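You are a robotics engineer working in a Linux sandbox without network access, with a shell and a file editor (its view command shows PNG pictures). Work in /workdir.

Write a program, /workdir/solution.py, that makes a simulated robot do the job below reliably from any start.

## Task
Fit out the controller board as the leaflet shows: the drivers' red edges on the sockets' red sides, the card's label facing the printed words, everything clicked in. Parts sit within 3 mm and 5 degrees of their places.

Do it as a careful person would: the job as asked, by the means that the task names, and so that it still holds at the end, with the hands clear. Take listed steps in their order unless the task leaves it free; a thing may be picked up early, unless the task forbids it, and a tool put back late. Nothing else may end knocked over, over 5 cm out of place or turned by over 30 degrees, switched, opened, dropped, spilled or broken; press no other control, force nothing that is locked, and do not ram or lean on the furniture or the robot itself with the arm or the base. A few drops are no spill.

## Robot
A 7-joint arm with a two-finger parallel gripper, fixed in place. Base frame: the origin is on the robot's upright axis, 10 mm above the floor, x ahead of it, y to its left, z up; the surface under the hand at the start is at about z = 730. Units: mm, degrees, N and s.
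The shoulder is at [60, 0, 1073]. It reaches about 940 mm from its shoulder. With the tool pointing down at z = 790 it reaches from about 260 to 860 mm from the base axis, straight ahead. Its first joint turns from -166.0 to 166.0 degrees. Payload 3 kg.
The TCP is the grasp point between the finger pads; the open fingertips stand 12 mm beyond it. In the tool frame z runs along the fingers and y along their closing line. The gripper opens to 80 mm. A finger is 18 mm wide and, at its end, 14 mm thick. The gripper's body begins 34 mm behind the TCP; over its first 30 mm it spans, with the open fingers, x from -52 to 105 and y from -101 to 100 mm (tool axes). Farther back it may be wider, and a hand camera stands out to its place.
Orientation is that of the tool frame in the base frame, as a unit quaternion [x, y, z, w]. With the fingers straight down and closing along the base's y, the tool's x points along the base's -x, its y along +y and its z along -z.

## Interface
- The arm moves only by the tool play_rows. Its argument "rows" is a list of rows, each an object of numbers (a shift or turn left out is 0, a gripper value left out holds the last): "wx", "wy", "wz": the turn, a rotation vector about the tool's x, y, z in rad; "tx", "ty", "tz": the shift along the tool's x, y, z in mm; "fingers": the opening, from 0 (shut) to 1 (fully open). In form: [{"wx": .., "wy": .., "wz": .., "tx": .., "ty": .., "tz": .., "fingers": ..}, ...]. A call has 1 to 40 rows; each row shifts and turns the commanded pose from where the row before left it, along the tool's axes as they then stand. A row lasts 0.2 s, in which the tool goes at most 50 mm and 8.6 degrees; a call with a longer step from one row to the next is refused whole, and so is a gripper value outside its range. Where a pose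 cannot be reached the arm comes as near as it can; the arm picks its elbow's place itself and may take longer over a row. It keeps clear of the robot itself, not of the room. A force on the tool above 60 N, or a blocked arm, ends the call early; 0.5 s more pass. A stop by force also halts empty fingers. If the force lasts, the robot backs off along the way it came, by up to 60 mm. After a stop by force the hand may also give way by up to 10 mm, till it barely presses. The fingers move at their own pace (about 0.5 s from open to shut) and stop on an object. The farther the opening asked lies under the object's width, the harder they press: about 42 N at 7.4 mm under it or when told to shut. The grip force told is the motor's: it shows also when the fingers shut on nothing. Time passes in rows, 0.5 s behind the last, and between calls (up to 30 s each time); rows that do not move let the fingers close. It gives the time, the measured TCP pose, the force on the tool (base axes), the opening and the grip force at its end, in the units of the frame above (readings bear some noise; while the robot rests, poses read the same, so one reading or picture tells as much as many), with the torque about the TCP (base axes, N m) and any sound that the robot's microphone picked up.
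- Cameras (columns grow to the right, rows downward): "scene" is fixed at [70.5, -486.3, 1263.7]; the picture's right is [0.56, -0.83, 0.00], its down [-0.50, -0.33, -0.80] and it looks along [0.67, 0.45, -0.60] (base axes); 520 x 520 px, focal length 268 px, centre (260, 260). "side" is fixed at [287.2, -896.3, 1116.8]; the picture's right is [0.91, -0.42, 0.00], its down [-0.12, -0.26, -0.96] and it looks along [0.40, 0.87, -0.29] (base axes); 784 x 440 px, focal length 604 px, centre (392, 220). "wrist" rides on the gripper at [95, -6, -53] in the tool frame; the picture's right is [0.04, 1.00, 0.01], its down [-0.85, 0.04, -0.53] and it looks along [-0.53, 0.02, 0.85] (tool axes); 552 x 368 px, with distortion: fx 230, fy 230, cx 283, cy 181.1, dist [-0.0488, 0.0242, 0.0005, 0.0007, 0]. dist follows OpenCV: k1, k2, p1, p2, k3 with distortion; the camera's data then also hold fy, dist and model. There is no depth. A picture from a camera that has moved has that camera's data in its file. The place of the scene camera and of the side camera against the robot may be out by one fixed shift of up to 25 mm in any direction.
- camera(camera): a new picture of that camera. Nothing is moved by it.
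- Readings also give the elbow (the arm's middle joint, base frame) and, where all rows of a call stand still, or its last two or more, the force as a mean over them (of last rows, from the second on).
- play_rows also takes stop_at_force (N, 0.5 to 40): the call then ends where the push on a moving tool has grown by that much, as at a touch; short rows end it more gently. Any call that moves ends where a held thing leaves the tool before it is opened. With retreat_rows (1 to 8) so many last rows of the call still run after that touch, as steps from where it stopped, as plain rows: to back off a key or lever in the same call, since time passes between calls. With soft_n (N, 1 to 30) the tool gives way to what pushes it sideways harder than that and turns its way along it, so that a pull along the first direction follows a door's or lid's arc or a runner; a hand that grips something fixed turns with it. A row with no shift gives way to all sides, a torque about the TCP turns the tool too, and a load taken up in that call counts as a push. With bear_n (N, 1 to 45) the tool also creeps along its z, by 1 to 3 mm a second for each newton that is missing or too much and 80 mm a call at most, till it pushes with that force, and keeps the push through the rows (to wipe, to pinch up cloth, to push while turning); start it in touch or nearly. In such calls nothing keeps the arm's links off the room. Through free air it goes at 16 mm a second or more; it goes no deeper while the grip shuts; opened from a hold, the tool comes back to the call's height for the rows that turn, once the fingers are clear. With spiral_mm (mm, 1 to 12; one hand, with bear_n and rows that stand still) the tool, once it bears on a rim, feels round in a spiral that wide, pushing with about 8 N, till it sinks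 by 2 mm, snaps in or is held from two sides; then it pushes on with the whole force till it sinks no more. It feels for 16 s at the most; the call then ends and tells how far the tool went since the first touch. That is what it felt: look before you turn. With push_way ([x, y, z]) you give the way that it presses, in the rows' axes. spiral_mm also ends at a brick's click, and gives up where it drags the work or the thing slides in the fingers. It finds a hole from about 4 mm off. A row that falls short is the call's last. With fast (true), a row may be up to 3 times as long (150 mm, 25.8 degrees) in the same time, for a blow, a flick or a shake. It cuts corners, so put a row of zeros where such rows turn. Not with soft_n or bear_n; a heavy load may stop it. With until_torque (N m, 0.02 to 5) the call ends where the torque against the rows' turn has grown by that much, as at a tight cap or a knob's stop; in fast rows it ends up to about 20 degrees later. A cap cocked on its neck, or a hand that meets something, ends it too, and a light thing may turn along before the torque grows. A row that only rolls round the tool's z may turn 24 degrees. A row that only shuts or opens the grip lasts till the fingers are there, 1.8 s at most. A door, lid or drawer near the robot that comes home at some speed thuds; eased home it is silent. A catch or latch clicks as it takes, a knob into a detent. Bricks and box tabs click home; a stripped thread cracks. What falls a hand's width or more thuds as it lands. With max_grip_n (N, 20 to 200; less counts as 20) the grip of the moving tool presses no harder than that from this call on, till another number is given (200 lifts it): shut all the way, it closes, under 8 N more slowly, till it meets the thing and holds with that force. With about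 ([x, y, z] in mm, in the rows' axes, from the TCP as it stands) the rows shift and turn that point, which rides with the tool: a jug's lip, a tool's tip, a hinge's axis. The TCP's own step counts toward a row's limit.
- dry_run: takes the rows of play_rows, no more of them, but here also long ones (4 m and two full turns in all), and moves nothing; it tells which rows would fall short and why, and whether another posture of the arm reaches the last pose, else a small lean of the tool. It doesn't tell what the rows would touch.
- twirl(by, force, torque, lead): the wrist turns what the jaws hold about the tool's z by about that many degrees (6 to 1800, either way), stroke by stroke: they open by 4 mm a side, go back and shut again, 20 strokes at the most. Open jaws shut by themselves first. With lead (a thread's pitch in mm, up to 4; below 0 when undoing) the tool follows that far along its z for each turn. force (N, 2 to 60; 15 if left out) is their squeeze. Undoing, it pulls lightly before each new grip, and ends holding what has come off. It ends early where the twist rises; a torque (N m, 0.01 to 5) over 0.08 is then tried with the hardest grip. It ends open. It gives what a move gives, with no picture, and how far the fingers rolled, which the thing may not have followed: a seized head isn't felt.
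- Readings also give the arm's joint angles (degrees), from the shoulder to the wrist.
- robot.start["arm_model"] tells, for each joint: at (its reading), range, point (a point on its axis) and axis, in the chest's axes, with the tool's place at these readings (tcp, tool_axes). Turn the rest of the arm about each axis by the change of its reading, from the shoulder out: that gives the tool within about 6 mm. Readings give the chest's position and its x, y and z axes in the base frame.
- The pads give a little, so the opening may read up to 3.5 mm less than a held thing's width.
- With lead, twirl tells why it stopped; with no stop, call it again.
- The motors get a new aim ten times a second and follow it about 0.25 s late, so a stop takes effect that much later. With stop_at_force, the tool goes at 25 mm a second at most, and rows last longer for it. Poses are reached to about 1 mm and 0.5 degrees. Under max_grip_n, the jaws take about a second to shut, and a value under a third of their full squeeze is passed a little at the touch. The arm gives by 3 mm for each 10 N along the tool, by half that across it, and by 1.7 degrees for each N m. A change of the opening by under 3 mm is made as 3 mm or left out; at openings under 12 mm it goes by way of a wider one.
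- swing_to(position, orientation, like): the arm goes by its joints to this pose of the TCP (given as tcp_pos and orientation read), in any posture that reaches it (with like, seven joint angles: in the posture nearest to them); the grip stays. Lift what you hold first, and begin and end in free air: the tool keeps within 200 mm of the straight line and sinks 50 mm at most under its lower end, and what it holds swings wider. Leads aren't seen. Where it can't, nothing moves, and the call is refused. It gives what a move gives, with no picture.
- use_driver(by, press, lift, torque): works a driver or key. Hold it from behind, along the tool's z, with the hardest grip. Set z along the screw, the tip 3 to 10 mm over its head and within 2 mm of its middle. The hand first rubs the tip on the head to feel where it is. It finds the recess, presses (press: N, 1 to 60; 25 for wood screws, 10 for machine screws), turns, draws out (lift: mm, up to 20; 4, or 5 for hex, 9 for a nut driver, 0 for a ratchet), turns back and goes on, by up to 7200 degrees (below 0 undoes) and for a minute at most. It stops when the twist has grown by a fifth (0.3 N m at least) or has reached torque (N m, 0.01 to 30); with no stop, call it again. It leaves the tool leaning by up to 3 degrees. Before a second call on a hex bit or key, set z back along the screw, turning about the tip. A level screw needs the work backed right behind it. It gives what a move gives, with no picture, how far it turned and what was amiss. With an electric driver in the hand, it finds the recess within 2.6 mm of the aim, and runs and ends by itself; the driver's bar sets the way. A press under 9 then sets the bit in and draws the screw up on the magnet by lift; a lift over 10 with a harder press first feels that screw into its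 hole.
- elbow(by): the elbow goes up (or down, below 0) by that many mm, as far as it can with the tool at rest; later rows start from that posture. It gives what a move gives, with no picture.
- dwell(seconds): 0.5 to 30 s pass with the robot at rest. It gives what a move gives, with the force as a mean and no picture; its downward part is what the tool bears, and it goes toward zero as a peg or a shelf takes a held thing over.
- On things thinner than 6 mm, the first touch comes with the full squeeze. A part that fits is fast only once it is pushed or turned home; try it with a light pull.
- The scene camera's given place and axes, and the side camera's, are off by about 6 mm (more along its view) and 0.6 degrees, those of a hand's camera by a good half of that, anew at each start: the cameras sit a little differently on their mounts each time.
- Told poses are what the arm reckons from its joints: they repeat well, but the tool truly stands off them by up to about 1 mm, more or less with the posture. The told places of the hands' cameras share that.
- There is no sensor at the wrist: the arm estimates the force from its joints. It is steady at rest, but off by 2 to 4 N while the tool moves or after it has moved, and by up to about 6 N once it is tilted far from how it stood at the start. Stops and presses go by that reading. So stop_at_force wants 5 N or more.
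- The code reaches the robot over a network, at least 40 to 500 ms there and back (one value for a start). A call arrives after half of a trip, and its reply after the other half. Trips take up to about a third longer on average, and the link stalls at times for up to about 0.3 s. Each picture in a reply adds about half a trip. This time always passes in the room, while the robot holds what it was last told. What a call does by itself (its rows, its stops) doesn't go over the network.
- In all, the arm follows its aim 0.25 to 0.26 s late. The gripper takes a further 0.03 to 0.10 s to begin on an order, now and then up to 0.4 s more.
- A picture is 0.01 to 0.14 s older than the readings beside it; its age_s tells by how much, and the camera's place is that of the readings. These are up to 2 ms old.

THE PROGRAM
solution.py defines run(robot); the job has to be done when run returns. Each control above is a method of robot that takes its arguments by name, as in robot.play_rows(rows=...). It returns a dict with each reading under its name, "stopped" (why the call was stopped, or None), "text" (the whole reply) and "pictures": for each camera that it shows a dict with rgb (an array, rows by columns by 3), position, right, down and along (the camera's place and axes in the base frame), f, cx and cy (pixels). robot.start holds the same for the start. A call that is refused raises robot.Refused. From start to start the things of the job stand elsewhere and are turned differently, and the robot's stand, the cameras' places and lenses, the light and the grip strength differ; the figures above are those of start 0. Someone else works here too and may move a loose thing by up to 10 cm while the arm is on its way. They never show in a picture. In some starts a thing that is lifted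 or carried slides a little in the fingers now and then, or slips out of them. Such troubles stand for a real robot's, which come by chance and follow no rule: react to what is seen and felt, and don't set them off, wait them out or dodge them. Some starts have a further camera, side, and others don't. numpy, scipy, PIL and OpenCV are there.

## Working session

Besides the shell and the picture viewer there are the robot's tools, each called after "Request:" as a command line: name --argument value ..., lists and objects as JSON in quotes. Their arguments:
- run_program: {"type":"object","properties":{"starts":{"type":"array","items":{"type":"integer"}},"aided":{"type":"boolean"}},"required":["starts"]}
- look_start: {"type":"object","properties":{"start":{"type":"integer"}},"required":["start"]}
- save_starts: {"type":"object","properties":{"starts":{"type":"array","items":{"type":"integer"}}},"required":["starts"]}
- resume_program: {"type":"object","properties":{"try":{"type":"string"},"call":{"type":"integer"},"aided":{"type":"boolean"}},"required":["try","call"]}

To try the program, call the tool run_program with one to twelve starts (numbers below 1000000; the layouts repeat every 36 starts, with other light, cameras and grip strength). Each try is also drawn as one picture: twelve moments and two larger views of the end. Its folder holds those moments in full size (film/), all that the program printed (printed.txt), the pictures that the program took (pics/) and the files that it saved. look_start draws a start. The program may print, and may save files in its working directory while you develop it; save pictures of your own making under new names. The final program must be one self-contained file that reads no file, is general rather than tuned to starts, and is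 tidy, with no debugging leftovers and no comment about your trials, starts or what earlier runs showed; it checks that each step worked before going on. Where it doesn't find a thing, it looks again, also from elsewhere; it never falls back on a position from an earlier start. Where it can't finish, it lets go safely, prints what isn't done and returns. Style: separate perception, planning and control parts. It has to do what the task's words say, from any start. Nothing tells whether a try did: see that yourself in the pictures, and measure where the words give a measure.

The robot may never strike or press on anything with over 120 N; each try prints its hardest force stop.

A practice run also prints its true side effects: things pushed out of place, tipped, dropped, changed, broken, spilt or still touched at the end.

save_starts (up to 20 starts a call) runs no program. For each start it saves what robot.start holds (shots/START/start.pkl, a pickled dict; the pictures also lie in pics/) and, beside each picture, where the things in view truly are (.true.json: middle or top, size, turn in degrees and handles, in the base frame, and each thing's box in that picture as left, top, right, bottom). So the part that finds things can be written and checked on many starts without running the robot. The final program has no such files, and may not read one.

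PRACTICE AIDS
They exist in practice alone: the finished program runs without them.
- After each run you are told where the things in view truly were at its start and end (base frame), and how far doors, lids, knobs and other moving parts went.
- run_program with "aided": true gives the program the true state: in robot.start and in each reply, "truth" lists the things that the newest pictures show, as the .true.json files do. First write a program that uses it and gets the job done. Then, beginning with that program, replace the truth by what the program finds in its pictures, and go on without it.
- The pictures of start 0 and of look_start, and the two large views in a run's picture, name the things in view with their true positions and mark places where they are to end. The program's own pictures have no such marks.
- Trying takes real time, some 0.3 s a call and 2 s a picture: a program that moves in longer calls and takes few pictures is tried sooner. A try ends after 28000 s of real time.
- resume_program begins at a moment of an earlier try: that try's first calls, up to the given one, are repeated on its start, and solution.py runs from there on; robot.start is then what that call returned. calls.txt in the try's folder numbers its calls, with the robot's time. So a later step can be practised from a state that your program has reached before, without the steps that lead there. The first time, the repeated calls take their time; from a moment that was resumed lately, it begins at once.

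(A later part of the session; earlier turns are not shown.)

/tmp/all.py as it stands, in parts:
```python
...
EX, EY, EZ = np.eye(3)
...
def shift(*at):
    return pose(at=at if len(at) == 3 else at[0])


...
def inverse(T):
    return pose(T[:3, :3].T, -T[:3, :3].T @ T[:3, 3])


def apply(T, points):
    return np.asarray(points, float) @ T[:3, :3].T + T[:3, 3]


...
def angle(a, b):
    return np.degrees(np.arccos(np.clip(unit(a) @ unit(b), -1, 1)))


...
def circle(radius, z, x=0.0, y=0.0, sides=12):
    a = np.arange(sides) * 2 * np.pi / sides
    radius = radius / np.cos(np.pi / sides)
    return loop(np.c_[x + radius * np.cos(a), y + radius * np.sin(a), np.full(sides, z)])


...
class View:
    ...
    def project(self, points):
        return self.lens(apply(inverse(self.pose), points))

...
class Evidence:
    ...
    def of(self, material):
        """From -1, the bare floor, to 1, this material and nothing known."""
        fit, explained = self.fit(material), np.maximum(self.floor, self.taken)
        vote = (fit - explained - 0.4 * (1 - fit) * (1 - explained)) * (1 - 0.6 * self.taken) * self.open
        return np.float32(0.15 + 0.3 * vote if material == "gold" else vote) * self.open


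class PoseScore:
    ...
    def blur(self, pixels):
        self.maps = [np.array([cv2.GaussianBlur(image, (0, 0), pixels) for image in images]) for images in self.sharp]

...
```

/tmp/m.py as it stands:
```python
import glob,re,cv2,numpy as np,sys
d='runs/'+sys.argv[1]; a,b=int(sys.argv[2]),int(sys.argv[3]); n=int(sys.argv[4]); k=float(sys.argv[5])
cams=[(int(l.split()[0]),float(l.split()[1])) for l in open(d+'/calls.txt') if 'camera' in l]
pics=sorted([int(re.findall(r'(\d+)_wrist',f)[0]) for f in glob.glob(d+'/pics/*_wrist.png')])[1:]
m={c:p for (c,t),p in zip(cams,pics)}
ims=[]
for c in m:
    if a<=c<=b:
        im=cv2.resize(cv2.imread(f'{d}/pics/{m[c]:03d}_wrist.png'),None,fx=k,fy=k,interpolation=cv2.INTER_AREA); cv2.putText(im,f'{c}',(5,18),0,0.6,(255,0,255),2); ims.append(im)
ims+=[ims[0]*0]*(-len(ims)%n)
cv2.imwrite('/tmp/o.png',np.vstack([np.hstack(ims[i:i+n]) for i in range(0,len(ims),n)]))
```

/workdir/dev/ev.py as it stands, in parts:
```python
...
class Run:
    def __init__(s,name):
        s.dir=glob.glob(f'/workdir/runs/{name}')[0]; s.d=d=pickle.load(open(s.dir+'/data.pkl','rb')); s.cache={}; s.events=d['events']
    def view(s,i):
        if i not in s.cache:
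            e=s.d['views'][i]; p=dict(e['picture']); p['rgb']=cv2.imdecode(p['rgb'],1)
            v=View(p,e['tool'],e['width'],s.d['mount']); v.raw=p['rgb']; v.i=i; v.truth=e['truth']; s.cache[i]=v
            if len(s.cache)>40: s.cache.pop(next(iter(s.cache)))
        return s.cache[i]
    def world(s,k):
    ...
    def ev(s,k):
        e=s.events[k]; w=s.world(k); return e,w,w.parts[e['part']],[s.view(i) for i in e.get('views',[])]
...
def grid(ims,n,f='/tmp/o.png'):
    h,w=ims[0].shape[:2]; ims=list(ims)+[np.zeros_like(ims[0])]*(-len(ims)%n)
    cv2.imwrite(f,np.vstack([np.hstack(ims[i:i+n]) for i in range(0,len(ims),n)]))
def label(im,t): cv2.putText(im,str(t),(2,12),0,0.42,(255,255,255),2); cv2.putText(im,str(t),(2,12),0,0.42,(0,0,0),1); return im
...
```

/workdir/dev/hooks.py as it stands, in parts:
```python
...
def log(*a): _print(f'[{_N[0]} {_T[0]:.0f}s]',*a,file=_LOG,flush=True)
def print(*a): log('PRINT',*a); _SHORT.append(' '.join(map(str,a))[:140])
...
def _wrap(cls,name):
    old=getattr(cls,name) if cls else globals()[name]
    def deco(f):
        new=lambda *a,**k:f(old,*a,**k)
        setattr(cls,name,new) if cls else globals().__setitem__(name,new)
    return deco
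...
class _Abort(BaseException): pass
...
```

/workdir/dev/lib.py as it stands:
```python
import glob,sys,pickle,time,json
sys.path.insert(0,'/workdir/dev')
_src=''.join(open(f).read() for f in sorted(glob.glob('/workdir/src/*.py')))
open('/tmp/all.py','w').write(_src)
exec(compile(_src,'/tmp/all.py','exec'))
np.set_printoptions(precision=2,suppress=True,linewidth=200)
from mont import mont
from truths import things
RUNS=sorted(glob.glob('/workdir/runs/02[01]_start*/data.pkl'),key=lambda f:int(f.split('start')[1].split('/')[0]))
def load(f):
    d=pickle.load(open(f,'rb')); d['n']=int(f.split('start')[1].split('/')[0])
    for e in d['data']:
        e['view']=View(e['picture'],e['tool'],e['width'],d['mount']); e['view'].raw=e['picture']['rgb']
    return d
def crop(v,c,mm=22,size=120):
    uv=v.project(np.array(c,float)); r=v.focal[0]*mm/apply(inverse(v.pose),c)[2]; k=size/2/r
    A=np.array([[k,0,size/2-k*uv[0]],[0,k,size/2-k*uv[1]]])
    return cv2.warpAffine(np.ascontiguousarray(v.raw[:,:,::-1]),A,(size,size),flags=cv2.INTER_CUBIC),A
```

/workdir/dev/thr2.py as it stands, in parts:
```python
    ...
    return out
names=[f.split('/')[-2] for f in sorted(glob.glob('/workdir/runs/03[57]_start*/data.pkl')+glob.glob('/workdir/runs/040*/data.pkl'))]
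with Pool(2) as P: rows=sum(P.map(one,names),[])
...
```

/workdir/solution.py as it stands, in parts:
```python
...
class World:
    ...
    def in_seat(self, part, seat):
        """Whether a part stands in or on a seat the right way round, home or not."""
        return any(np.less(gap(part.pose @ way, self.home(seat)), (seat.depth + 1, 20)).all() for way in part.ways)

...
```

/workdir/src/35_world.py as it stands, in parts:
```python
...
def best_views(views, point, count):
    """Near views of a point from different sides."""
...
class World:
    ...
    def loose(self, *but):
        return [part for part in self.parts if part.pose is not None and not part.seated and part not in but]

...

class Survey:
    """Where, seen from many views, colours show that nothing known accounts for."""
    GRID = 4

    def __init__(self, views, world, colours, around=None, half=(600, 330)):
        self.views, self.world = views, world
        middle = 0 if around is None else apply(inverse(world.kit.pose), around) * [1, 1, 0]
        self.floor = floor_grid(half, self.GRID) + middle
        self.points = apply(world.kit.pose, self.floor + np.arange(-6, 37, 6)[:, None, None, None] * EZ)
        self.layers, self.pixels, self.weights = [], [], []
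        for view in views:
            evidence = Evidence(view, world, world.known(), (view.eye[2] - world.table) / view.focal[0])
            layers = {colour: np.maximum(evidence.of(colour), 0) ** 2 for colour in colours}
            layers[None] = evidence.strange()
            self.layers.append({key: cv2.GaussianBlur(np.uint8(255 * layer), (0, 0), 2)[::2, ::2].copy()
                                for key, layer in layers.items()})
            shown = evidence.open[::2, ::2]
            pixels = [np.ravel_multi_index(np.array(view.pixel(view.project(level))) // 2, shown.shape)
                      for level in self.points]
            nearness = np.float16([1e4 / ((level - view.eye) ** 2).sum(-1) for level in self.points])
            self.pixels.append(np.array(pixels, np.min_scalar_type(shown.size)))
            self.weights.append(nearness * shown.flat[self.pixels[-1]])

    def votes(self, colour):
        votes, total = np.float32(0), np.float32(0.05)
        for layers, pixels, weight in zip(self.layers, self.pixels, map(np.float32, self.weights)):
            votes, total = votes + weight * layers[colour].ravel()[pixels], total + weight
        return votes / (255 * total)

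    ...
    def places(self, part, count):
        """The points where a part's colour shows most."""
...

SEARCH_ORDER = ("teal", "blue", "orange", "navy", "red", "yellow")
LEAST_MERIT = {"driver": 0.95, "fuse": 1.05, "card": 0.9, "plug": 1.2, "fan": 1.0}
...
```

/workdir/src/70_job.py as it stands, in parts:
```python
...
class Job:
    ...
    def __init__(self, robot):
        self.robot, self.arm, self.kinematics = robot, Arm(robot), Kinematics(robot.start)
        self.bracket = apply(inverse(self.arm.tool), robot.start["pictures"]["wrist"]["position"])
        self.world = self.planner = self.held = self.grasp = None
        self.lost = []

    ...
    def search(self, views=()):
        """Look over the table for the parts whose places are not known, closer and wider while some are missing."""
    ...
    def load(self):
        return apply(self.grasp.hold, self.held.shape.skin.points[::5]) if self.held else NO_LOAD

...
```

View /workdir/runs/041_start1157/film.png

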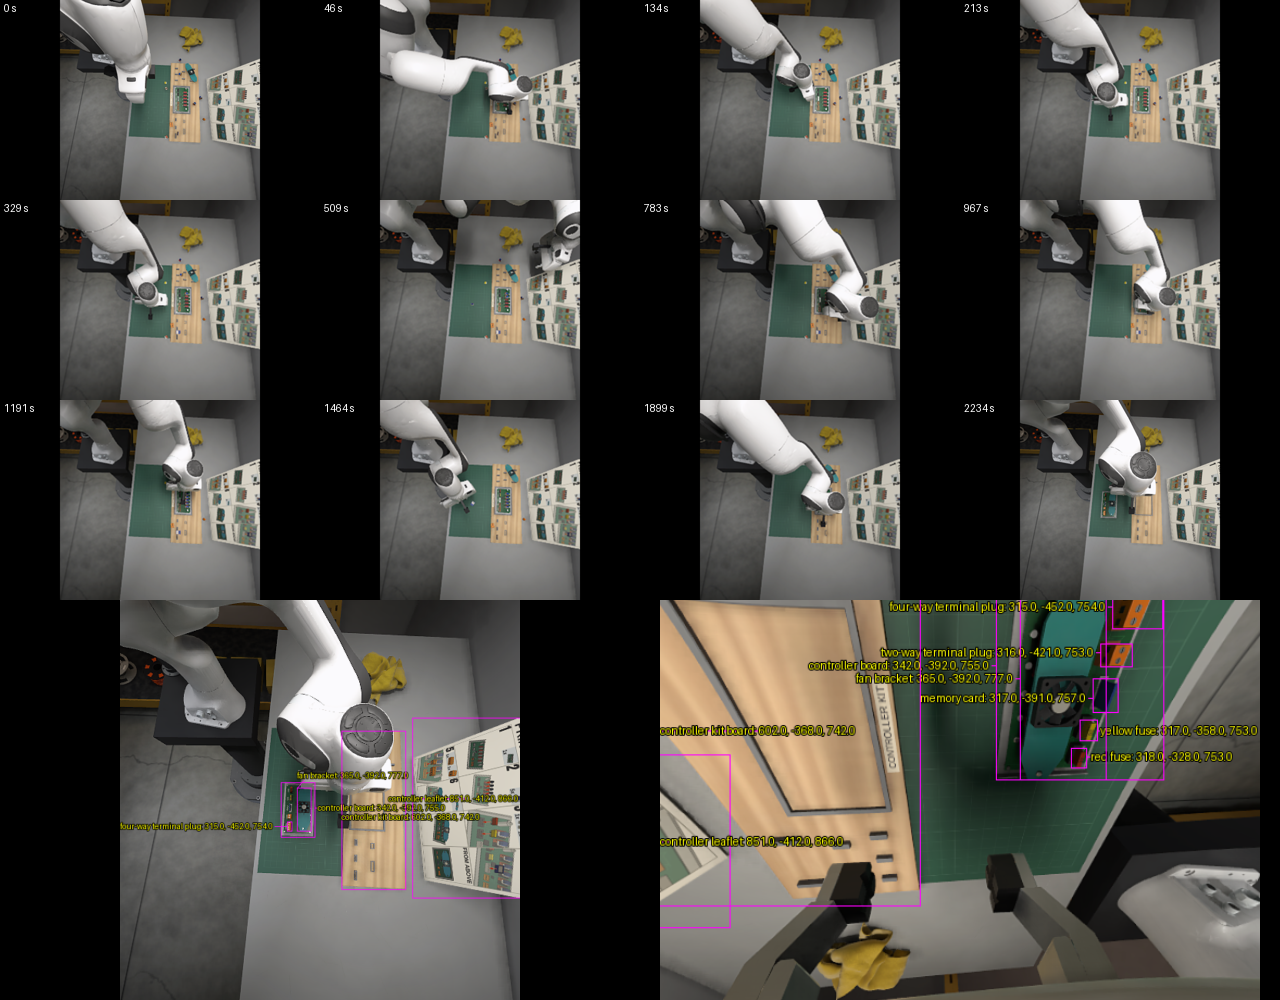

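```bash
cd /workdir && awk '$1>=1200 && $1<=1310{printf "%s:%s:%s ", $1,$2,substr($4,1,1)} END{print ""}' runs/041_start1157/calls.txt | fold -w 220; python3 /tmp/m.py 041_start1157 1205 1275 4 0.7
```

```text
1200:1902.5:p 1201:1903.6:p 1202:1906.8:p 1203:1907.0:c 1204:1909.4:p 1205:1909.6:c 1206:1913.9:p 1207:1914.0:c 1208:1916.5:p 1209:1916.7:c 1210:1922.0:p 1211:1922.2:c 1212:1924.7:p 1213:1924.9:c 1214:1930.1:p 1215:1931.
8:p 1216:1932.7:p 1217:1933.6:p 1218:1934.5:p 1219:1935.4:p 1220:1937.5:p 1221:1938.8:p 1222:1940.4:p 1223:1941.4:p 1224:1944.4:p 1225:1944.6:c 1226:1947.1:p 1227:1947.3:c 1228:1950.0:p 1229:1951.2:p 1230:1952.1:p 1231:1
953.0:p 1232:1953.9:p 1233:1955.7:p 1234:1957.2:p 1235:1958.7:p 1236:1960.2:p 1237:1961.7:p 1238:1963.1:p 1239:1964.6:p 1240:1966.1:p 1241:1967.3:p 1242:1968.2:p 1243:1969.3:p 1244:1972.4:p 1245:1972.6:c 1246:1975.1:p 12
47:1975.3:c 1248:1978.8:p 1249:1979.7:p 1250:1980.6:p 1251:1981.5:p 1252:1985.2:p 1253:1986.6:p 1254:1988.1:p 1255:1989.6:p 1256:1991.1:p 1257:1992.6:p 1258:1994.1:p 1259:1995.8:p 1260:1997.3:p 1261:1998.8:p 1262:2000.2:
p 1263:2001.7:p 1264:2003.2:p 1265:2004.7:p 1266:2006.2:p 1267:2007.7:p 1268:2009.2:p 1269:2010.7:p 1270:2012.2:p 1271:2014.0:p 1272:2015.3:p 1273:2017.9:p 1274:2018.1:c 1275:2020.6:p 1276:2020.7:c 1277:2024.9:p 1278:202
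5.1:c 1279:2027.6:p 1280:2027.8:c 1281:2031.1:p 1282:2032.0:p 1283:2032.9:p 1284:2033.8:p 1285:2037.5:p 1286:2039.0:p 1287:2040.4:p 1288:2041.9:p 1289:2043.4:p 1290:2044.9:p 1291:2046.4:p 1292:2047.9:p 1293:2049.3:p 1294
:2050.8:p 1295:2052.3:p 1296:2053.8:p 1297:2055.3:p 1298:2056.8:p 1299:2058.3:p 1300:2059.8:p 1301:2061.6:p 1302:2062.9:p 1303:2065.0:p 1304:2065.9:p 1305:2066.7:p 1306:2067.6:p 1307:2069.7:p 1308:2071.0:p 1309:2072.1:p 
1310:2073.0:p 
```

View /tmp/o.png

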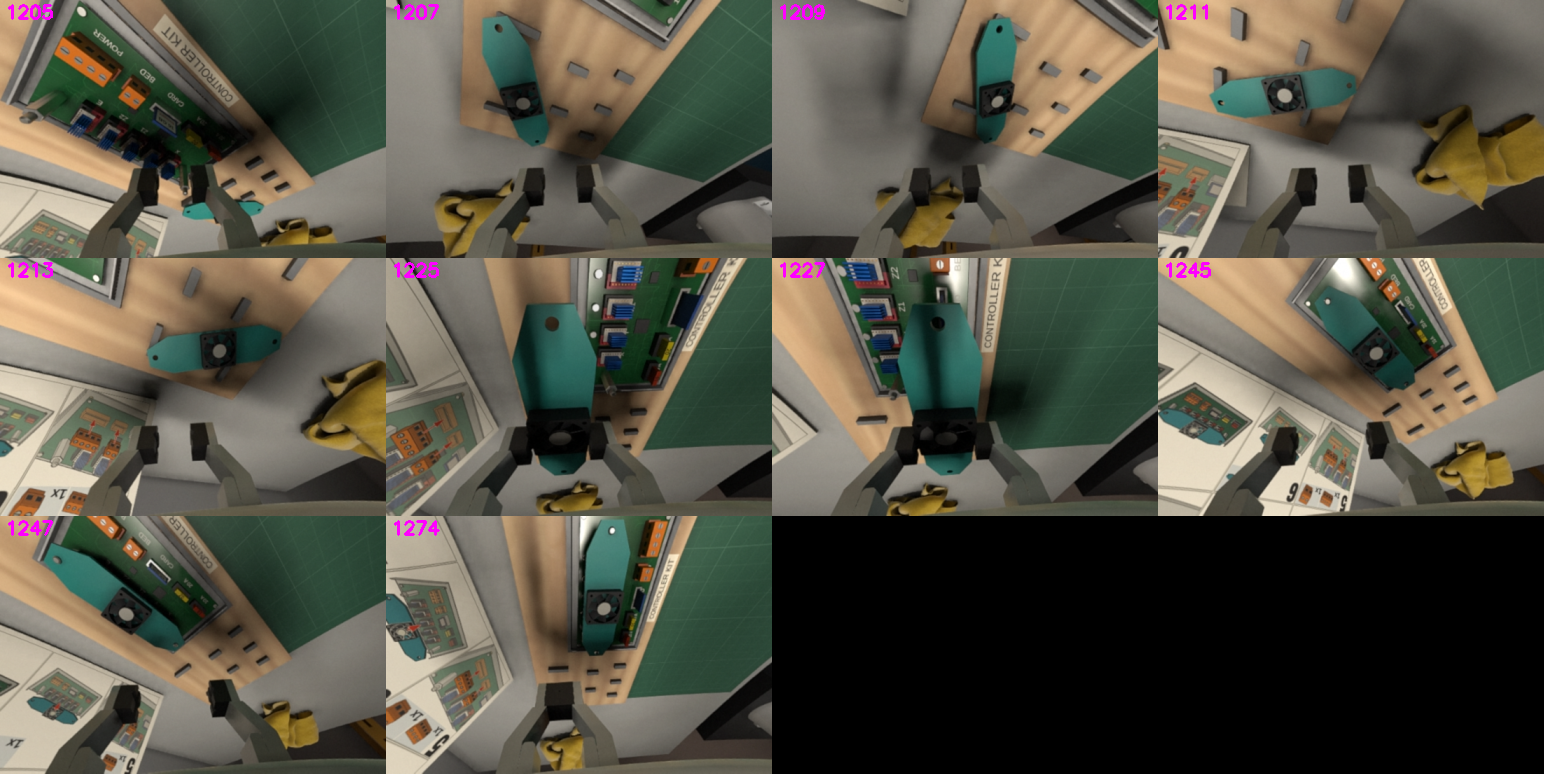

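```bash
cd /workdir && cat > dev/stop.py <<'E'
@_wrap(Job,'pick')
def _(old,j,part,grasp):
    if any(s.shape is part.shape and j.world.in_seat(part,s) for s in j.world.seats): log('WOULD PICK FROM SEAT'); raise _Abort()
    return old(j,part,grasp)
E
cat src/*.py dev/hooks.py dev/stop.py > solution.py
```

```text
(no output)
```

Request:
run_program --starts '[1157,1077]' --aided true

```text
start 1157: the program ran to its end; ended at 628 s after 373 calls; force stops 0; side effects: none; picture: runs/042_start1157/film.png
truly, at the start (base frame, mm): stepper driver middle [567.0, -54.0, 744.0], turned 41.0 degrees; stepper driver middle [459.0, -279.0, 744.0], turned -163.0 degrees; stepper driver middle [562.0, -169.0, 748.0], turned 164.0 degrees; stepper driver middle [699.0, -344.0, 742.0], turned 18.0 degrees; stepper driver middle [652.0, -387.0, 748.0], turned 52.0 degrees; red fuse middle [459.0, -606.0, 736.0], turned 119.0 degrees; yellow fuse middle [457.0, -233.0, 736.0], turned -94.0 degrees; memory card middle [531.0, -580.0, 757.0], turned 81.0 degrees; two-way terminal plug middle [713.0, -491.0, 744.0], turned 132.0 degrees; four-way terminal plug middle [491.0, -526.0, 748.0], turned 98.0 degrees; fan bracket middle [640.0, -158.0, 758.0], turned 112.0 degrees; controller board middle [566.0, -356.0, 764.0], turned -92.0 degrees; controller kit board middle [588.0, -357.0, 742.0], turned -92.0 degrees
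truly, at the end (base frame, mm): stepper driver middle [567.0, -54.0, 744.0], turned 41.0 degrees; stepper driver middle [599.0, -320.0, 764.0], turned -92.0 degrees; stepper driver middle [597.0, -365.0, 764.0], turned -92.0 degrees; stepper driver middle [706.0, -346.0, 742.0], turned 11.0 degrees; stepper driver middle [598.0, -343.0, 764.0], turned -92.0 degrees; red fuse middle [459.0, -606.0, 736.0], turned 119.0 degrees; yellow fuse middle [457.0, -233.0, 736.0], turned -94.0 degrees; memory card middle [536.0, -574.0, 743.0], turned 88.0 degrees; two-way terminal plug middle [713.0, -491.0, 744.0], turned 132.0 degrees; four-way terminal plug middle [497.0, -531.0, 748.0], turned 97.0 degrees; fan bracket middle [642.0, -163.0, 757.0], turned 115.0 degrees; controller board middle [575.0, -364.0, 764.0], turned -92.0 degrees; controller kit board middle [596.0, -364.0, 742.0], turned -92.0 degrees; controller leaflet middle [851.0, -412.0, 866.0], turned -90.0 degrees
search | ABORT [sim 628s real 608s cpu 64s calls 373 pics 64 rss 245]

start 1077: the program ran to its end; ended at 1680 s after 1022 calls; force stops 0; side effects: none; picture: runs/042_start1077/film.png
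truly, at the start (base frame, mm): stepper driver middle [481.0, -184.0, 754.0], turned 59.0 degrees; stepper driver middle [554.0, 28.0, 754.0], turned 149.0 degrees; stepper driver middle [464.0, -93.0, 753.0], turned -145.0 degrees; stepper driver middle [737.0, -87.0, 750.0], turned -23.0 degrees; stepper driver middle [722.0, -247.0, 750.0], turned 6.0 degrees; red fuse middle [487.0, -510.0, 746.0], turned -80.0 degrees; yellow fuse middle [634.0, -513.0, 754.0], turned -86.0 degrees; memory card middle [524.0, -524.0, 767.0], turned 87.0 degrees; two-way terminal plug middle [700.0, -483.0, 758.0], turned -158.0 degrees; four-way terminal plug middle [522.0, -393.0, 758.0], turned 55.0 degrees; fan bracket middle [659.0, -59.0, 768.0], turned -85.0 degrees; controller board middle [575.0, -266.0, 774.0], turned -87.0 degrees; controller kit board middle [597.0, -264.0, 753.0], turned -87.0 degrees
truly, at the end (base frame, mm): stepper driver middle [601.0, -288.0, 774.0], turned -87.0 degrees; stepper driver middle [602.0, -311.0, 774.0], turned -87.0 degrees; stepper driver middle [598.0, -221.0, 774.0], turned -87.0 degrees; stepper driver middle [600.0, -266.0, 774.0], turned -87.0 degrees; stepper driver middle [599.0, -243.0, 774.0], turned -87.0 degrees; red fuse middle [548.0, -205.0, 772.0], turned -87.0 degrees; yellow fuse middle [549.0, -234.0, 772.0], turned 93.0 degrees; memory card middle [551.0, -268.0, 776.0], turned -86.0 degrees; two-way terminal plug middle [553.0, -298.0, 772.0], turned 94.0 degrees; four-way terminal plug middle [555.0, -330.0, 772.0], turned 93.0 degrees; fan bracket middle [600.0, -266.0, 796.0], turned -87.0 degrees; controller board middle [578.0, -267.0, 774.0], turned -87.0 degrees; controller kit board middle [599.0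, -266.0, 753.0], turned -87.0 degrees; controller leaflet middle [883.0, -390.0, 876.0], turned -81.0 degrees
search | All parts are clicked in. [sim 1680s real 1558s cpu 203s calls 1022 pics 188 rss 418]
```

```bash
cd /workdir; cat src/*.py > solution.py; W=150 dev/lg 042_start1157 | grep -vE "follow|hold " | sed -n '1,14p;/FIT driver 3/,$p' | cut -c1-150 | tail -52
```

```text
[50 101s] search fan ev 0 v [5, 10, 15, 11] at [-200.4 66.4 15.4] tilt 0 m 1.88 c 0.61 p 0.69 e 0.83 rest T [-0.1 -0.3 -1.4] tilt 0
[50 101s] search driver ev 1 v [15, 7, 9, 14] at [-302. -10.5 2.5] tilt 0 m 1.44 c 0.46 p 0.66 e 0.55 rest T [ 0.2 0.4 -0.3] tilt 0
[50 101s] search driver ev 2 v [6, 5, 11, 10] at [-17.2 133.3 0.4] tilt 104 m 1.25 c 0.31 p 0.45 e 0.62 rest T [ 0.4 -0. -0.4] tilt 104
[50 101s] search driver ev 3 v [15, 7, 9, 11] at [-186.3 -10.4 6.7] tilt 104 m 1.26 c 0.26 p 0.54 e 0.62 rest T [ 0.5 -0.2 -0.1] tilt 104
[50 101s] search driver ev 4 v [6, 2, 11, 3] at [27.5 87.1 6.3] tilt 104 m 1.50 c 0.42 p 0.66 e 0.65 rest T [-0.6 0.2 -0.5] tilt 104
[50 101s] search driver ev 5 v [7, 2, 9, 15] at [ -73.3 -109.4 2.5] tilt 180 m 1.30 c 0.31 p 0.52 e 0.63 rest T [ 0.2 0.8 -0.3] tilt 180
[50 101s] search plug4 ev 6 v [4, 9, 13, 12] at [172.6 -67.1 5.4] tilt 90 m 1.64 c 0.76 p 0.12 e 0.72 rest T [-0.5 0.4 -1.4] tilt 90
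[50 101s] search plug2 ev 7 v [12, 2, 4, 3] at [128.8 152.9 1.3] tilt 180 m 1.42 c 0.66 p 0.08 e 0.62 rest T [ 0.1 0.3 -1.5] tilt 180
[50 101s] search card ev 8 v [13, 12, 4, 11] at [225.9 -25. 15.3] tilt 0 m 1.21 c 0.19 p 0.33 e 0.76 rest T [ 0.4 -0.6 -0.5] tilt 0
[50 101s] search fuser ev 9 v [13, 4, 12, 0] at [254.2 -96.1 -6.4] tilt 88 m 1.49 c 0.47 p 0.47 e 0.68 rest T [ 0.3 0.1 -1.2] tilt 88
[219 365s] FIT driver 3
[223 371s] search driver ev 31 v [40, 41] at [-187.4 -14.1 7.6] tilt 104 m 1.78 c 0.50 p 0.70 e 0.85 rest T [ 0.6 -0. 0.8] tilt 104
[223 371s] plan driver ev 32 lay tilt -24 yaw -15 m 0.77 bite 0.95 w 18.7 open 27.8 0.3s
[229 381s] creep 0.2 xy [ 0.5 -0. ] tilt -24 F [ 2.1 -1.4 0.5]
[230 382s] grip 17.9
[236 392s] creep 0.2 xy [0.7 0. ] tilt -24 F [2.3 0.4 0.8]
[242 400s] search driver ev 34 v [43, 44] at [ 31.3 -208.6 -1.6] tilt 104 m 1.90 c 0.60 p 0.74 e 0.83 rest T [ 1.5 -0.7 -0.4] tilt 104
[242 400s] plan driver ev 35 stand tilt -56 yaw 88 m 0.46 bite 0.55 w 18.7 open 31.8 0.3s
[248 413s] creep 0.8 xy [-0. 0.2] tilt -56 F [ 1.1 -0.8 6.9]
[249 414s] grip 17.9
[258 428s] creep 0.7 xy [-0.4 0.1] tilt 33 F [ 0. -0.1 1.4]
[261 431s] grip 0.0
[261 431s] SEARCH ['card']
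[276 472s] search driver ev 37 v [49, 48, 50, 47] at [211.1 -24.2 0.8] tilt 56 m 1.09 c 0.53 p 0.45 e 0.58 free T [ -56.6 -232.2 -22. ] tilt 0
[276 472s] search driver ev 38 v [47, 46, 48, 50] at [-22.3 130.6 0.9] tilt 104 m 1.24 c 0.24 p 0.41 e 0.69 rest T [ 0.1 -0.7 0.1] tilt 104
[276 472s] search card ev 39 v [49, 48, 50, 47] at [210.7 -29.2 2. ] tilt 90 m 1.97 c 0.71 p 0.74 e 0.79 rest T [ 0.4 -0.7 0.2] tilt 90
[281 483s] search driver ev 40 v [52, 53] at [ 37.7 -208.9 2.8] tilt 0 m 1.82 c 0.56 p 0.58 e 0.87 rest T [-0.8 -0.1 -0. ] tilt 0
[281 483s] plan driver ev 41 seat tilt 0 yaw 87 m 1.00 bite 1.00 w 12.9 open 23.9 0.0s
[287 493s] creep -0.1 xy [0.2 0.2] tilt 0 F [2.3 0.1 0.3]
[288 494s] grip 12.1
[299 511s] touch r10 F [1.0, 0.5, 0.8] w 12.1 q [ -54 44 21 102 -25 37 -106]
[299 511s] lower 3.1 xy [-0.1 -0.1] tilt 0 F [1. 0.5 0.8]
[301 514s] press 5 False h 2.0 F [-1. 0.6 8.2]
[305 520s] press 21 False h 2.8 F [-2.4 1.2 22.7]
[311 529s] play_rows ['heard: snap'] F [-2.6, 2.5, 42.5] w 12.1 q [ -54 45 21 102 -25 36 -105]
[311 529s] press 50 True h 1.7 F [-3.3 2.8 42.6]
[318 539s] refine driver ev 43 v [56, 57] at [ 0.1 22.1 23.7] tilt 2 m 1.70 c 0.38 p 0.76 e 0.73 free T [ 0.6 -0.2 0.9] tilt 0
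[318 539s] off [0.1 0. 2. ] 1.9
[323 548s] touch r13 F [1.2, -1.0, 2.5] w 0.0 q [ -54 43 21 102 -23 38 -107]
[323 548s] lower 3.1 xy [ 0.1 -0.4] tilt -0 F [ 1.2 -1. 2.5]
[324 550s] press 5 False h 2.0 F [-2. -0.3 6.9]
[337 569s] press 48 False h 1.6 F [-1.1 4.6 49.6]
[343 577s] search driver ev 44 v [58, 59] at [ 0.2 22.5 23.1] tilt 3 m 1.58 c 0.33 p 0.73 e 0.67 free T [-0.2 -0.6 0.3] tilt 0
[347 586s] search driver ev 45 v [58, 59, 60, 61] at [ 0.2 22.3 22.2] tilt 0 m 1.41 c 0.24 p 0.69 e 0.52 rest T [ 0.4 -0.6 -0.6] tilt 0
[351 594s] refine driver ev 46 v [62, 63] at [ 0.2 22.2 23.4] tilt 2 m 1.68 c 0.38 p 0.76 e 0.72 free T [ 0.1 -0.3 0.6] tilt 0
[351 594s] off [ 0.1 -0. 1.8] 1.8
[356 603s] touch r13 F [1.2, -1.3, 0.7] w 0.0 q [ -53 43 20 102 -23 38 -107]
[356 603s] lower 3.0 xy [-0.1 0.3] tilt -0 F [ 1.2 -1.3 0.7]
[358 606s] press 5 False h 2.0 F [-4.3 0.6 8.9]
[371 625s] press 48 False h 1.5 F [-2.8 5.1 49.8]
[373 628s] plan driver ev 47 seat tilt 2 yaw 89 m 1.00 bite 1.00 w 12.9 open 23.9 0.0s
[373 628s] WOULD PICK FROM SEAT
```

```bash
cd /workdir && head -4 runs/042_start1157/log.txt | cut -c1-60,200-330; grep -E "press 50 True|press 21 True| off \[" runs/042_start1157/log.txt | grep -v TRUE | cut -c1-70; cd dev && cat > hts.py <<'E'
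from ev import *
import re
for f in sorted(glob.glob('/workdir/runs/03[57]_start*/log.txt')+glob.glob('/workdir/runs/04*/log.txt')):
    t=open(f).read(); d=pickle.load(open(f.replace('log.txt','data.pkl'),'rb'))
    first=re.search(r'lower (\S+) xy.*F (\[.*\])\n.*press 5 False h (\S+) F (\[.*\])',t)
    h=[float(x) for x in re.findall(r'press (?:50|21) True h (\S+)',t)]
    off=[float(x.split()[-1]) for x in re.findall(r'\]\s+off \[(.*)\]',t)]
    print(f.split('/')[-2][:3],f.split('start')[1].split('/')[0].ljust(4),'s %.3f'%d['scale'],'feel',first[1],first[3],first[4].split()[-1][:-1],'| h %.1f..%.1f'%(min(h),max(h)),'| off %.1f..%.1f'%(min(off),max(off)),'tops',t.count('press 48'))
E
./py hts.py
```

```text
[25 44s]     play_rows ["stopped in row 22: the force on the65   54  -88]
[25 44s]     lower 13.5 xy [-0.2  0. ] tilt -0 F [ 0.5 -0.2 
[27 48s]     press 5 False h 12.4 F [-3.5  1.7  7.8]
[30 50s] SEARCH ['driver', 'driver', 'driver', 'driver', 'dr
[126 229s]     press 50 True h 1.4 F [-4.2  2.8 43.3]
[133 238s]      off [-0.1  0.   1.5] 2.1
[212 355s]     press 50 True h 1.7 F [-4.4  3.2 43.7]
[219 365s]      off [-0.   0.1  1.8] 2.2
[311 529s]     press 50 True h 1.7 F [-3.3  2.8 42.6]
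[318 539s]      off [0.1 0.  2. ] 1.9
[351 594s]      off [ 0.1 -0.   1.8] 1.8
035 33   s 0.936 feel 16.6 15.5 5.3 | h 0.5..1.5 | off -0.1..1.1 tops 0
035 41   s 0.927 feel 10.5 9.4 8.3 | h 1.2..4.1 | off 0.0..1.2 tops 0
035 42   s 0.976 feel 14.6 13.6 11.3 | h 0.7..1.4 | off 0.2..1.3 tops 0
035 43   s 0.955 feel 11.3 10.2  | h 0.8..2.4 | off 0.1..1.4 tops 0
035 44   s 0.953 feel 21.9 20.9 7.2 | h 1.0..2.0 | off -0.3..1.2 tops 0
035 45   s 0.971 feel 17.5 16.4 7.1 | h 0.4..1.5 | off -0.2..0.6 tops 0
035 46   s 0.975 feel 9.3 8.1 5.5 | h -1.1..1.9 | off -0.5..0.9 tops 0
035 47   s 0.931 feel 16.5 15.4 6.3 | h 0.5..3.0 | off 0.0..0.8 tops 0
035 48   s 0.988 feel 2.3 1.3 6.5 | h 1.0..2.0 | off 0.3..1.6 tops 0
035 49   s 0.950 feel 19.4 18.4  | h 1.2..2.6 | off 0.4..1.8 tops 0
035 50   s 0.924 feel 17.0 16.0 5.8 | h 0.3..2.0 | off 0.4..1.1 tops 0
035 51   s 0.944 feel 15.1 14.0 8.2 | h 1.0..1.6 | off 0.1..1.4 tops 0
037 52   s 0.951 feel 20.1 19.0 9.7 | h 0.7..1.8 | off 0.1..0.7 tops 0
037 53   s 0.967 feel 10.7 9.7 6.5 | h 0.7..1.5 | off 0.0..1.0 tops 0
037 54   s 0.982 feel 19.3 18.3 7.2 | h 0.8..2.8 | off -0.1..0.8 tops 0
037 55   s 0.949 feel 12.8 11.6 9.5 | h 0.8..1.6 | off -0.0..0.7 tops 0
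037 56   s 0.972 feel 16.8 15.7 8.9 | h 0.9..1.8 | off 0.7..1.8 tops 0
037 57   s 0.940 feel 12.5 11.3 7.8 | h 0.5..2.0 | off -0.1..0.8 tops 0
037 58   s 0.999 feel 17.5 16.3 5.5 | h 1.2..1.6 | off 0.1..1.0 tops 0
037 59   s 0.955 feel 16.1 15.0 5.8 | h 0.9..1.8 | off 0.5..1.6 tops 0
037 60   s 0.997 feel 19.1 17.9 8.4 | h 0.7..1.5 | off 0.4..1.1 tops 0
037 61   s 0.973 feel 13.7 12.6 5.4 | h 0.7..1.4 | off 0.0..0.6 tops 0
037 62   s 0.996 feel 18.2 17.2 6.2 | h 0.7..1.4 | off -0.0..1.2 tops 0
037 65   s 0.983 feel 16.3 15.1 7.8 | h 0.6..3.3 | off -0.4..0.7 tops 0
040 496  s 0.968 feel 17.0 15.9  | h 0.8..2.8 | off 0.1..1.0 tops 0
042 1077 s 0.935 feel 23.3 22.2 8.5 | h -0.8..1.5 | off -1.0..1.5 tops 0
042 1157 s 0.922 feel 13.5 12.4 7.8 | h 1.4..1.7 | off 1.5..2.0 tops 2
```

```bash
cd /workdir && W=150 dev/lg 042_start1077 | grep -E "search driver|SEARCH|FIT driver" | awk '/FIT driver 1/{f=1} /FIT driver 5/{f=0} !f || /SEARCH|FIT/' | sed 's/search driver //' | head -44; head -3 runs/042_start1077/log.txt | cut -c1-80 | tail -2
```

```text
[30 45s] SEARCH ['driver', 'driver', 'driver', 'driver', 'driver', 'fuser', 'fusey', 'card', 'plug2', 'plug4', 'fan']
[55 88s] ev 1 v [2, 6, 11, 3] at [-11.7 150. -2.2] tilt 104 m 1.42 c 0.42 p 0.64 e 0.58 rest T [2.4 2.4 0.4] tilt 104
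[55 88s] ev 2 v [10, 5, 11, 6] at [-170.4 173.2 -1.7] tilt 104 m 1.23 c 0.33 p 0.57 e 0.51 rest T [0.7 2.2 0.9] tilt 104
[55 88s] ev 3 v [15, 7, 10, 14] at [-179.3 -99.5 0.5] tilt 104 m 1.21 c 0.31 p 0.43 e 0.59 rest T [1. 0.2 0.1] tilt 104
[55 88s] ev 4 v [2, 9] at [ 24.3 -249.6 36. ] tilt 66 m 0.27 c 0.17 p 0.22 e 0.50 free T [-153.1 -121.4 34.7] tilt 180
[55 88s] ev 5 v [2, 9] at [ 24.4 -275.3 26.8] tilt 67 m 0.28 c 0.10 p 0.21 e 0.59 free T [-178.8 -123.1 25.5] tilt 180
[55 88s] ev 6 v [2, 9] at [ 26.3 -291.3 21.4] tilt 64 m 0.26 c 0.05 p 0.29 e 0.58 free T [-194.6 -126. 20.1] tilt 180
[55 88s] ev 7 v [2, 9] at [ 6. -318.4 9.6] tilt 28 m 0.29 c 0.14 p 0.21 e 0.51 free T [-223. -107.5 8.2] tilt 180
[55 88s] ev 8 v [2, 9] at [ -9. -244.5 46.8] tilt 174 m 0.27 c 0.19 p 0.28 e 0.55 free T [-150.1 -87.8 45.5] tilt 180
[55 88s] ev 9 v [2, 9] at [ 24.3 -249.6 36. ] tilt 66 m 0.27 c 0.17 p 0.22 e 0.50 free T [-153.1 -121.4 34.7] tilt 180
[55 88s] ev 10 v [2, 9] at [ 24.4 -275.3 26.8] tilt 67 m 0.28 c 0.10 p 0.21 e 0.59 free T [-178.8 -123.1 25.5] tilt 180
[55 88s] ev 11 v [2, 9] at [ 26.3 -291.3 21.4] tilt 64 m 0.26 c 0.05 p 0.29 e 0.58 free T [-194.6 -126. 20.1] tilt 180
[55 88s] ev 12 v [2, 9] at [ 6. -318.4 9.6] tilt 28 m 0.29 c 0.14 p 0.21 e 0.51 free T [-223. -107.5 8.2] tilt 180
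[55 88s] ev 13 v [2, 9] at [ -9. -244.5 46.8] tilt 174 m 0.27 c 0.19 p 0.28 e 0.55 free T [-150.1 -87.8 45.5] tilt 180
[102 189s] ev 33 v [2, 9] at [ 6.3 -318.3 9.6] tilt 28 m 0.25 c 0.13 p 0.21 e 0.48 free T [-222.8 -107.7 8.3] tilt 180
[102 189s] ev 34 v [28, 9] at [ -35. -292.6 27.9] tilt 142 m -0.10 c -0.05 p 0.30 e 0.46 free T [-199.7 -64.9 26.6] tilt 180
[102 189s] ev 35 v [28, 9] at [ -17.4 -338.6 18.6] tilt 149 m -0.06 c 0.13 p 0.19 e 0.43 free T [-244.5 -85.3 17.3] tilt 180
[102 189s] ev 36 v [28, 2, 9] at [ 27.2 -256.4 33.9] tilt 80 m -0.04 c -0.12 p 0.12 e 0.52 free T [-159.7 -124.7 32.6] tilt 180
[102 189s] ev 37 v [28, 2, 9] at [ 25.3 -271.1 28.9] tilt 73 m -0.05 c -0.17 p 0.23 e 0.50 free T [-174.5 -123.7 27.6] tilt 180
[102 189s] ev 38 v [2, 9] at [ 6.3 -318.3 9.6] tilt 28 m 0.25 c 0.13 p 0.21 e 0.48 free T [-222.8 -107.7 8.3] tilt 180
[102 189s] ev 39 v [28, 9] at [ -35. -292.6 27.9] tilt 142 m -0.10 c -0.05 p 0.30 e 0.46 free T [-199.7 -64.9 26.6] tilt 180
[102 189s] ev 40 v [28, 9] at [ -17.4 -338.6 18.6] tilt 149 m -0.06 c 0.13 p 0.19 e 0.43 free T [-244.5 -85.3 17.3] tilt 180
[102 189s] ev 41 v [28, 2, 9] at [ 27.2 -256.4 33.9] tilt 80 m -0.04 c -0.12 p 0.12 e 0.52 free T [-159.7 -124.7 32.6] tilt 180
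[102 189s] ev 42 v [28, 2, 9] at [ 25.3 -271.1 28.9] tilt 73 m -0.05 c -0.17 p 0.23 e 0.50 free T [-174.5 -123.7 27.6] tilt 180
[125 250s] ev 43 v [32, 33, 9] at [ -43.6 -247.8 42.5] tilt 139 m -0.22 c -0.33 p 0.22 e 0.50 free T [-155.5 -53.5 41.2] tilt 180
[125 250s] ev 44 v [32, 33, 9] at [ -55.5 -271.7 34.1] tilt 137 m -0.12 c -0.27 p 0.27 e 0.51 free T [-180.1 -43.1 32.8] tilt 180
[125 250s] ev 45 v [33, 32, 2, 9] at [ 27.5 -307.7 20.2] tilt 128 m -0.28 c -0.33 p 0.12 e 0.49 free T [-210.9 -128.2 18.9] tilt 180
[125 250s] ev 46 v [33, 32, 2, 9] at [ 18. -339.3 15.9] tilt 155 m -0.14 c -0.16 p 0.11 e 0.48 free T [-243.1 -120.7 14.6] tilt 180
[125 250s] ev 47 v [32, 33, 9] at [ -8.6 -343.6 2.4] tilt 180 m 0.06 c -0.37 p -0.06 e 0.46 rest T [-249. -94.4 1.1] tilt 180
[125 250s] ev 48 v [32, 33, 9] at [ -43.6 -247.8 42.5] tilt 139 m -0.22 c -0.33 p 0.22 e 0.50 free T [-155.5 -53.5 41.2] tilt 180
[125 250s] ev 49 v [32, 33, 9] at [ -55.5 -271.7 34.1] tilt 137 m -0.12 c -0.27 p 0.27 e 0.51 free T [-180.1 -43.1 32.8] tilt 180
[125 250s] ev 50 v [33, 32, 2, 9] at [ 27.5 -307.7 20.2] tilt 128 m -0.28 c -0.33 p 0.12 e 0.49 free T [-210.9 -128.2 18.9] tilt 180
[125 250s] ev 51 v [33, 32, 2, 9] at [ 18. -339.3 15.9] tilt 155 m -0.14 c -0.16 p 0.11 e 0.48 free T [-243.1 -120.7 14.6] tilt 180
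[125 250s] ev 52 v [32, 33, 9] at [ -8.6 -343.6 2.4] tilt 180 m 0.06 c -0.37 p -0.06 e 0.46 rest T [-249. -94.4 1.1] tilt 180
[125 250s] FIT driver 1
[220 402s] FIT driver 2
[300 525s] FIT driver 3
[378 647s] FIT driver 4
[379 648s] SEARCH ['driver', 'driver']
[539 952s] FIT driver 5
[543 959s] ev 111 v [116, 117] at [-294.1 -5.4 2.2] tilt 180 m 1.39 c 0.37 p 0.58 e 0.63 rest T [1.1 0.2 0.9] tilt 180
[563 989s] ev 114 v [119, 120] at [ 79.9 -200.3 0.4] tilt 104 m 1.68 c 0.59 p 0.63 e 0.68 rest T [ 0.6 -0.6 0.1] tilt 104
[595 1040s] ev 117 v [122, 123] at [ 82.9 -200.1 2.2] tilt 0 m 1.68 c 0.51 p 0.68 e 0.73 rest T [ 1. -0.6 0.9] tilt 0
[25 40s]     lower 23.3 xy [ 0.7 -0. ] tilt -0 F [ 0.2 -1.1 -0.6]
[27 42s]     press 5 False h 22.2 F [-0.2  1.8  8.5]
```

```bash
cd /workdir/dev && cat > rk.py <<'E'
from ev import *
r=Run('042_start1077')
for k,n in ((4,16),(33,29),(43,38)):
    e,w,part,vs=r.ev(k); n=max(i for i,v in enumerate(r.d['views']) if v['call']<={4:55,33:102,43:125}[k])+1
    views=[r.view(i) for i in range(n)]
    S=Survey(views,w,{'blue'}); votes=ndimage.gaussian_filter(S.votes('blue').max(0),0.7)
    true=[np.array(p) for p in ([481,-184,754],[554,28,754])]
    pl=S.places(part,60)
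    print(n,'views',len(pl),'places; ranks of the true ones',[next((i for i,p in enumerate(pl) if np.linalg.norm(p-t)<14),None) for t in true])
    print('   elevations of the first',[round(90-angle(v.eye-pl[0],EZ)) for v in best_views(views,pl[0],4)])
e,w,part,vs=r.ev(4); ims=[]
for v in (r.view(2),r.view(9),r.view(14)):
    im=np.ascontiguousarray(v.raw[:,:,::-1])
    for k in range(4,9): cv2.circle(im,tuple(np.int32(v.project(r.events[k]['point']))),6,(255,0,255),1)
    for t in true: cv2.circle(im,tuple(np.int32(v.project(t*1.0))),16,(0,255,255),1)
    ims.append(label(im,v.i))
grid(ims,3)
E
./py rk.py
```

```text
16 views 14 places; ranks of the true ones [5, 6]
   elevations of the first [20, 18]
31 views 27 places; ranks of the true ones [20, 19]
   elevations of the first [14, 28]
38 views 36 places; ranks of the true ones [25, 24]
   elevations of the first [73, 29, 44, 17]
```

View /tmp/o.png

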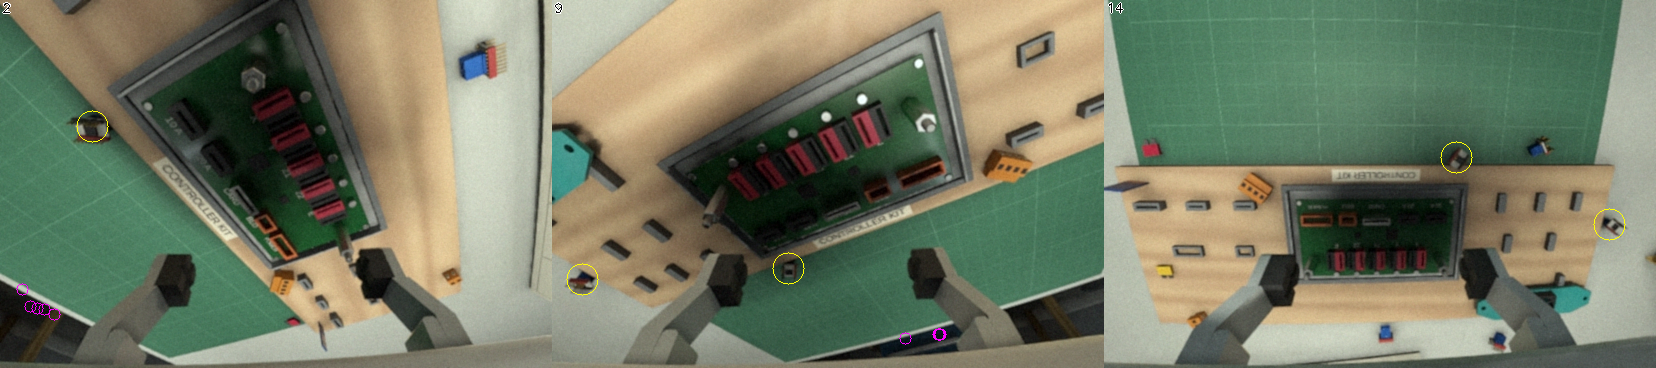

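```bash
cd /workdir/dev && cat > rk2.py <<'E'
import ev,lib
from ev import *
from multiprocessing import Pool
src=open('/workdir/src/35_world.py').read(); src=src[src.index('class Survey'):src.index('SEARCH_ORDER =')]
a="""            layers = {colour: np.maximum(evidence.of(colour), 0) ** 2 for colour in colours}
"""
def variant(mm):
    b=f"""            size = 2 * int({mm} / 2 * view.focal[0] / (view.eye[2] - world.table)) + 1
            unknown = np.uint8(cv2.blur(np.maximum(evidence.floor, evidence.taken) * view.clear, (5, 5)) < 0.5)
            room = cv2.morphologyEx(unknown, cv2.MORPH_OPEN, cv2.getStructuringElement(cv2.MORPH_ELLIPSE, (size, size)))
            layers = {{colour: np.maximum(evidence.of(colour), 0) ** 2 * (1 - room * (colour != "teal")) for colour in colours}}
"""
    g=dict(vars(lib)); exec(src.replace(a,b),g); return g['Survey']
V={'old':Survey,'o35':variant(35)}
def ranks(S,w,parts):
    out=[]
    for colour in SEARCH_ORDER:
        ps=[(p,T) for p,T in parts if p.colour==colour]
        if not ps: continue
        pl=S.places(ps[0][0],60); ms=[apply(T,p.shape.middle) for p,T in parts]
        false=[all(np.linalg.norm((q-m)[:2])>p.shape.radius+12 for m,(p,_) in zip(ms,parts)) for q in pl]
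        for p,T in ps:
            i=next((i for i,q in enumerate(pl) if np.linalg.norm((q-apply(T,p.shape.middle))[:2])<max(14,p.shape.radius*.7)),None)
            out.append(99 if i is None else sum(false[:i]))
    return out
def one(job):
    name,call=job; r=Run(name)
    if call:
        w=r.world(43); ps=[p for p in w.parts if p.pose is None and p.kind=='driver']
        parts=[(p,shift(np.array(t)-p.shape.middle)) for p,t in zip(ps,([481,-184,754],[554,28,754]))]
        n=sum(v['call']<=call for v in r.d['views'])
    else:
        w=r.world(next(i for i,e in enumerate(r.events) if e['what']=='plan')); parts=[(p,p.pose) for p in w.loose()]
        for p,_ in parts: p.pose=None
        n=[i for i,v in enumerate(r.d['views']) if v['width']>75 and i>=7 and apply(inverse(w.kit.pose),v['picture']['position'])[2]>225][:6][-1]+1; n=min(n,16)
    views=[r.view(i) for i in range(n)]
    return job,{k:ranks(S(views,w,{p.colour for p,_ in parts}),w,parts) for k,S in V.items()}
jobs=[('042_start1077',c) for c in (55,102,125)]+[(f.split('/')[-2],0) for f in sorted(glob.glob('/workdir/runs/03[57]_start*/data.pkl'))]
with Pool(2) as P:
    for job,res in P.map(one,jobs):
        if any(any(v) for v in res.values()): print(job,res)
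E
time ./py rk2.py
```

```text
('042_start1077', 55) {'old': [5, 5], 'o35': [0, 0]}
('042_start1077', 102) {'old': [19, 19], 'o35': [9, 11]}
('042_start1077', 125) {'old': [24, 24], 'o35': [7, 12]}
('035_start33', 0) {'old': [0, 0, 0, 0, 0, 1, 0, 0, 0, 0, 0], 'o35': [0, 0, 0, 0, 0, 0, 0, 0, 0, 0, 0]}
('035_start41', 0) {'old': [0, 0, 0, 0, 0, 2, 0, 0, 0, 0, 0], 'o35': [0, 0, 0, 0, 0, 1, 0, 0, 0, 0, 0]}
('035_start44', 0) {'old': [0, 0, 0, 0, 0, 1, 0, 0, 0, 0, 0], 'o35': [0, 0, 0, 0, 1, 1, 0, 0, 0, 0, 0]}
('035_start45', 0) {'old': [0, 0, 0, 1, 1, 1, 0, 0, 1, 0, 0], 'o35': [0, 0, 0, 0, 0, 0, 0, 0, 0, 0, 0]}
('035_start47', 0) {'old': [0, 0, 0, 0, 0, 99, 0, 0, 0, 0, 0], 'o35': [0, 0, 0, 0, 0, 99, 0, 0, 0, 0, 0]}
('035_start49', 0) {'old': [0, 0, 0, 0, 0, 3, 0, 0, 0, 0, 0], 'o35': [0, 0, 0, 0, 0, 2, 0, 0, 0, 0, 0]}
('035_start50', 0) {'old': [0, 0, 0, 0, 0, 0, 0, 0, 4, 0, 0], 'o35': [0, 0, 0, 0, 0, 0, 0, 0, 1, 0, 0]}
('037_start52', 0) {'old': [0, 0, 0, 0, 0, 4, 0, 0, 0, 0, 0], 'o35': [0, 0, 0, 0, 0, 4, 0, 0, 0, 0, 0]}
('037_start53', 0) {'old': [0, 0, 0, 0, 0, 1, 0, 0, 1, 0, 0], 'o35': [0, 0, 0, 0, 0, 0, 0, 0, 0, 0, 0]}
('037_start55', 0) {'old': [0, 0, 0, 0, 0, 0, 0, 0, 0, 0, 0], 'o35': [0, 0, 0, 0, 99, 0, 0, 0, 0, 0, 0]}
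('037_start58', 0) {'old': [0, 0, 0, 0, 2, 3, 0, 0, 3, 0, 0], 'o35': [0, 0, 0, 0, 2, 3, 0, 0, 0, 0, 0]}
('037_start59', 0) {'old': [0, 0, 0, 0, 0, 0, 0, 0, 0, 0, 0], 'o35': [0, 0, 0, 0, 0, 0, 0, 0, 2, 0, 0]}
('037_start60', 0) {'old': [0, 0, 0, 0, 1, 99, 0, 0, 0, 0, 0], 'o35': [0, 0, 0, 0, 0, 99, 0, 0, 0, 0, 0]}
('037_start61', 0) {'old': [0, 0, 0, 0, 1, 1, 0, 0, 1, 0, 0], 'o35': [0, 0, 0, 0, 1, 1, 0, 0, 1, 0, 0]}
real	1m27.928s
user	2m44.469s
sys	0m1.334s
```

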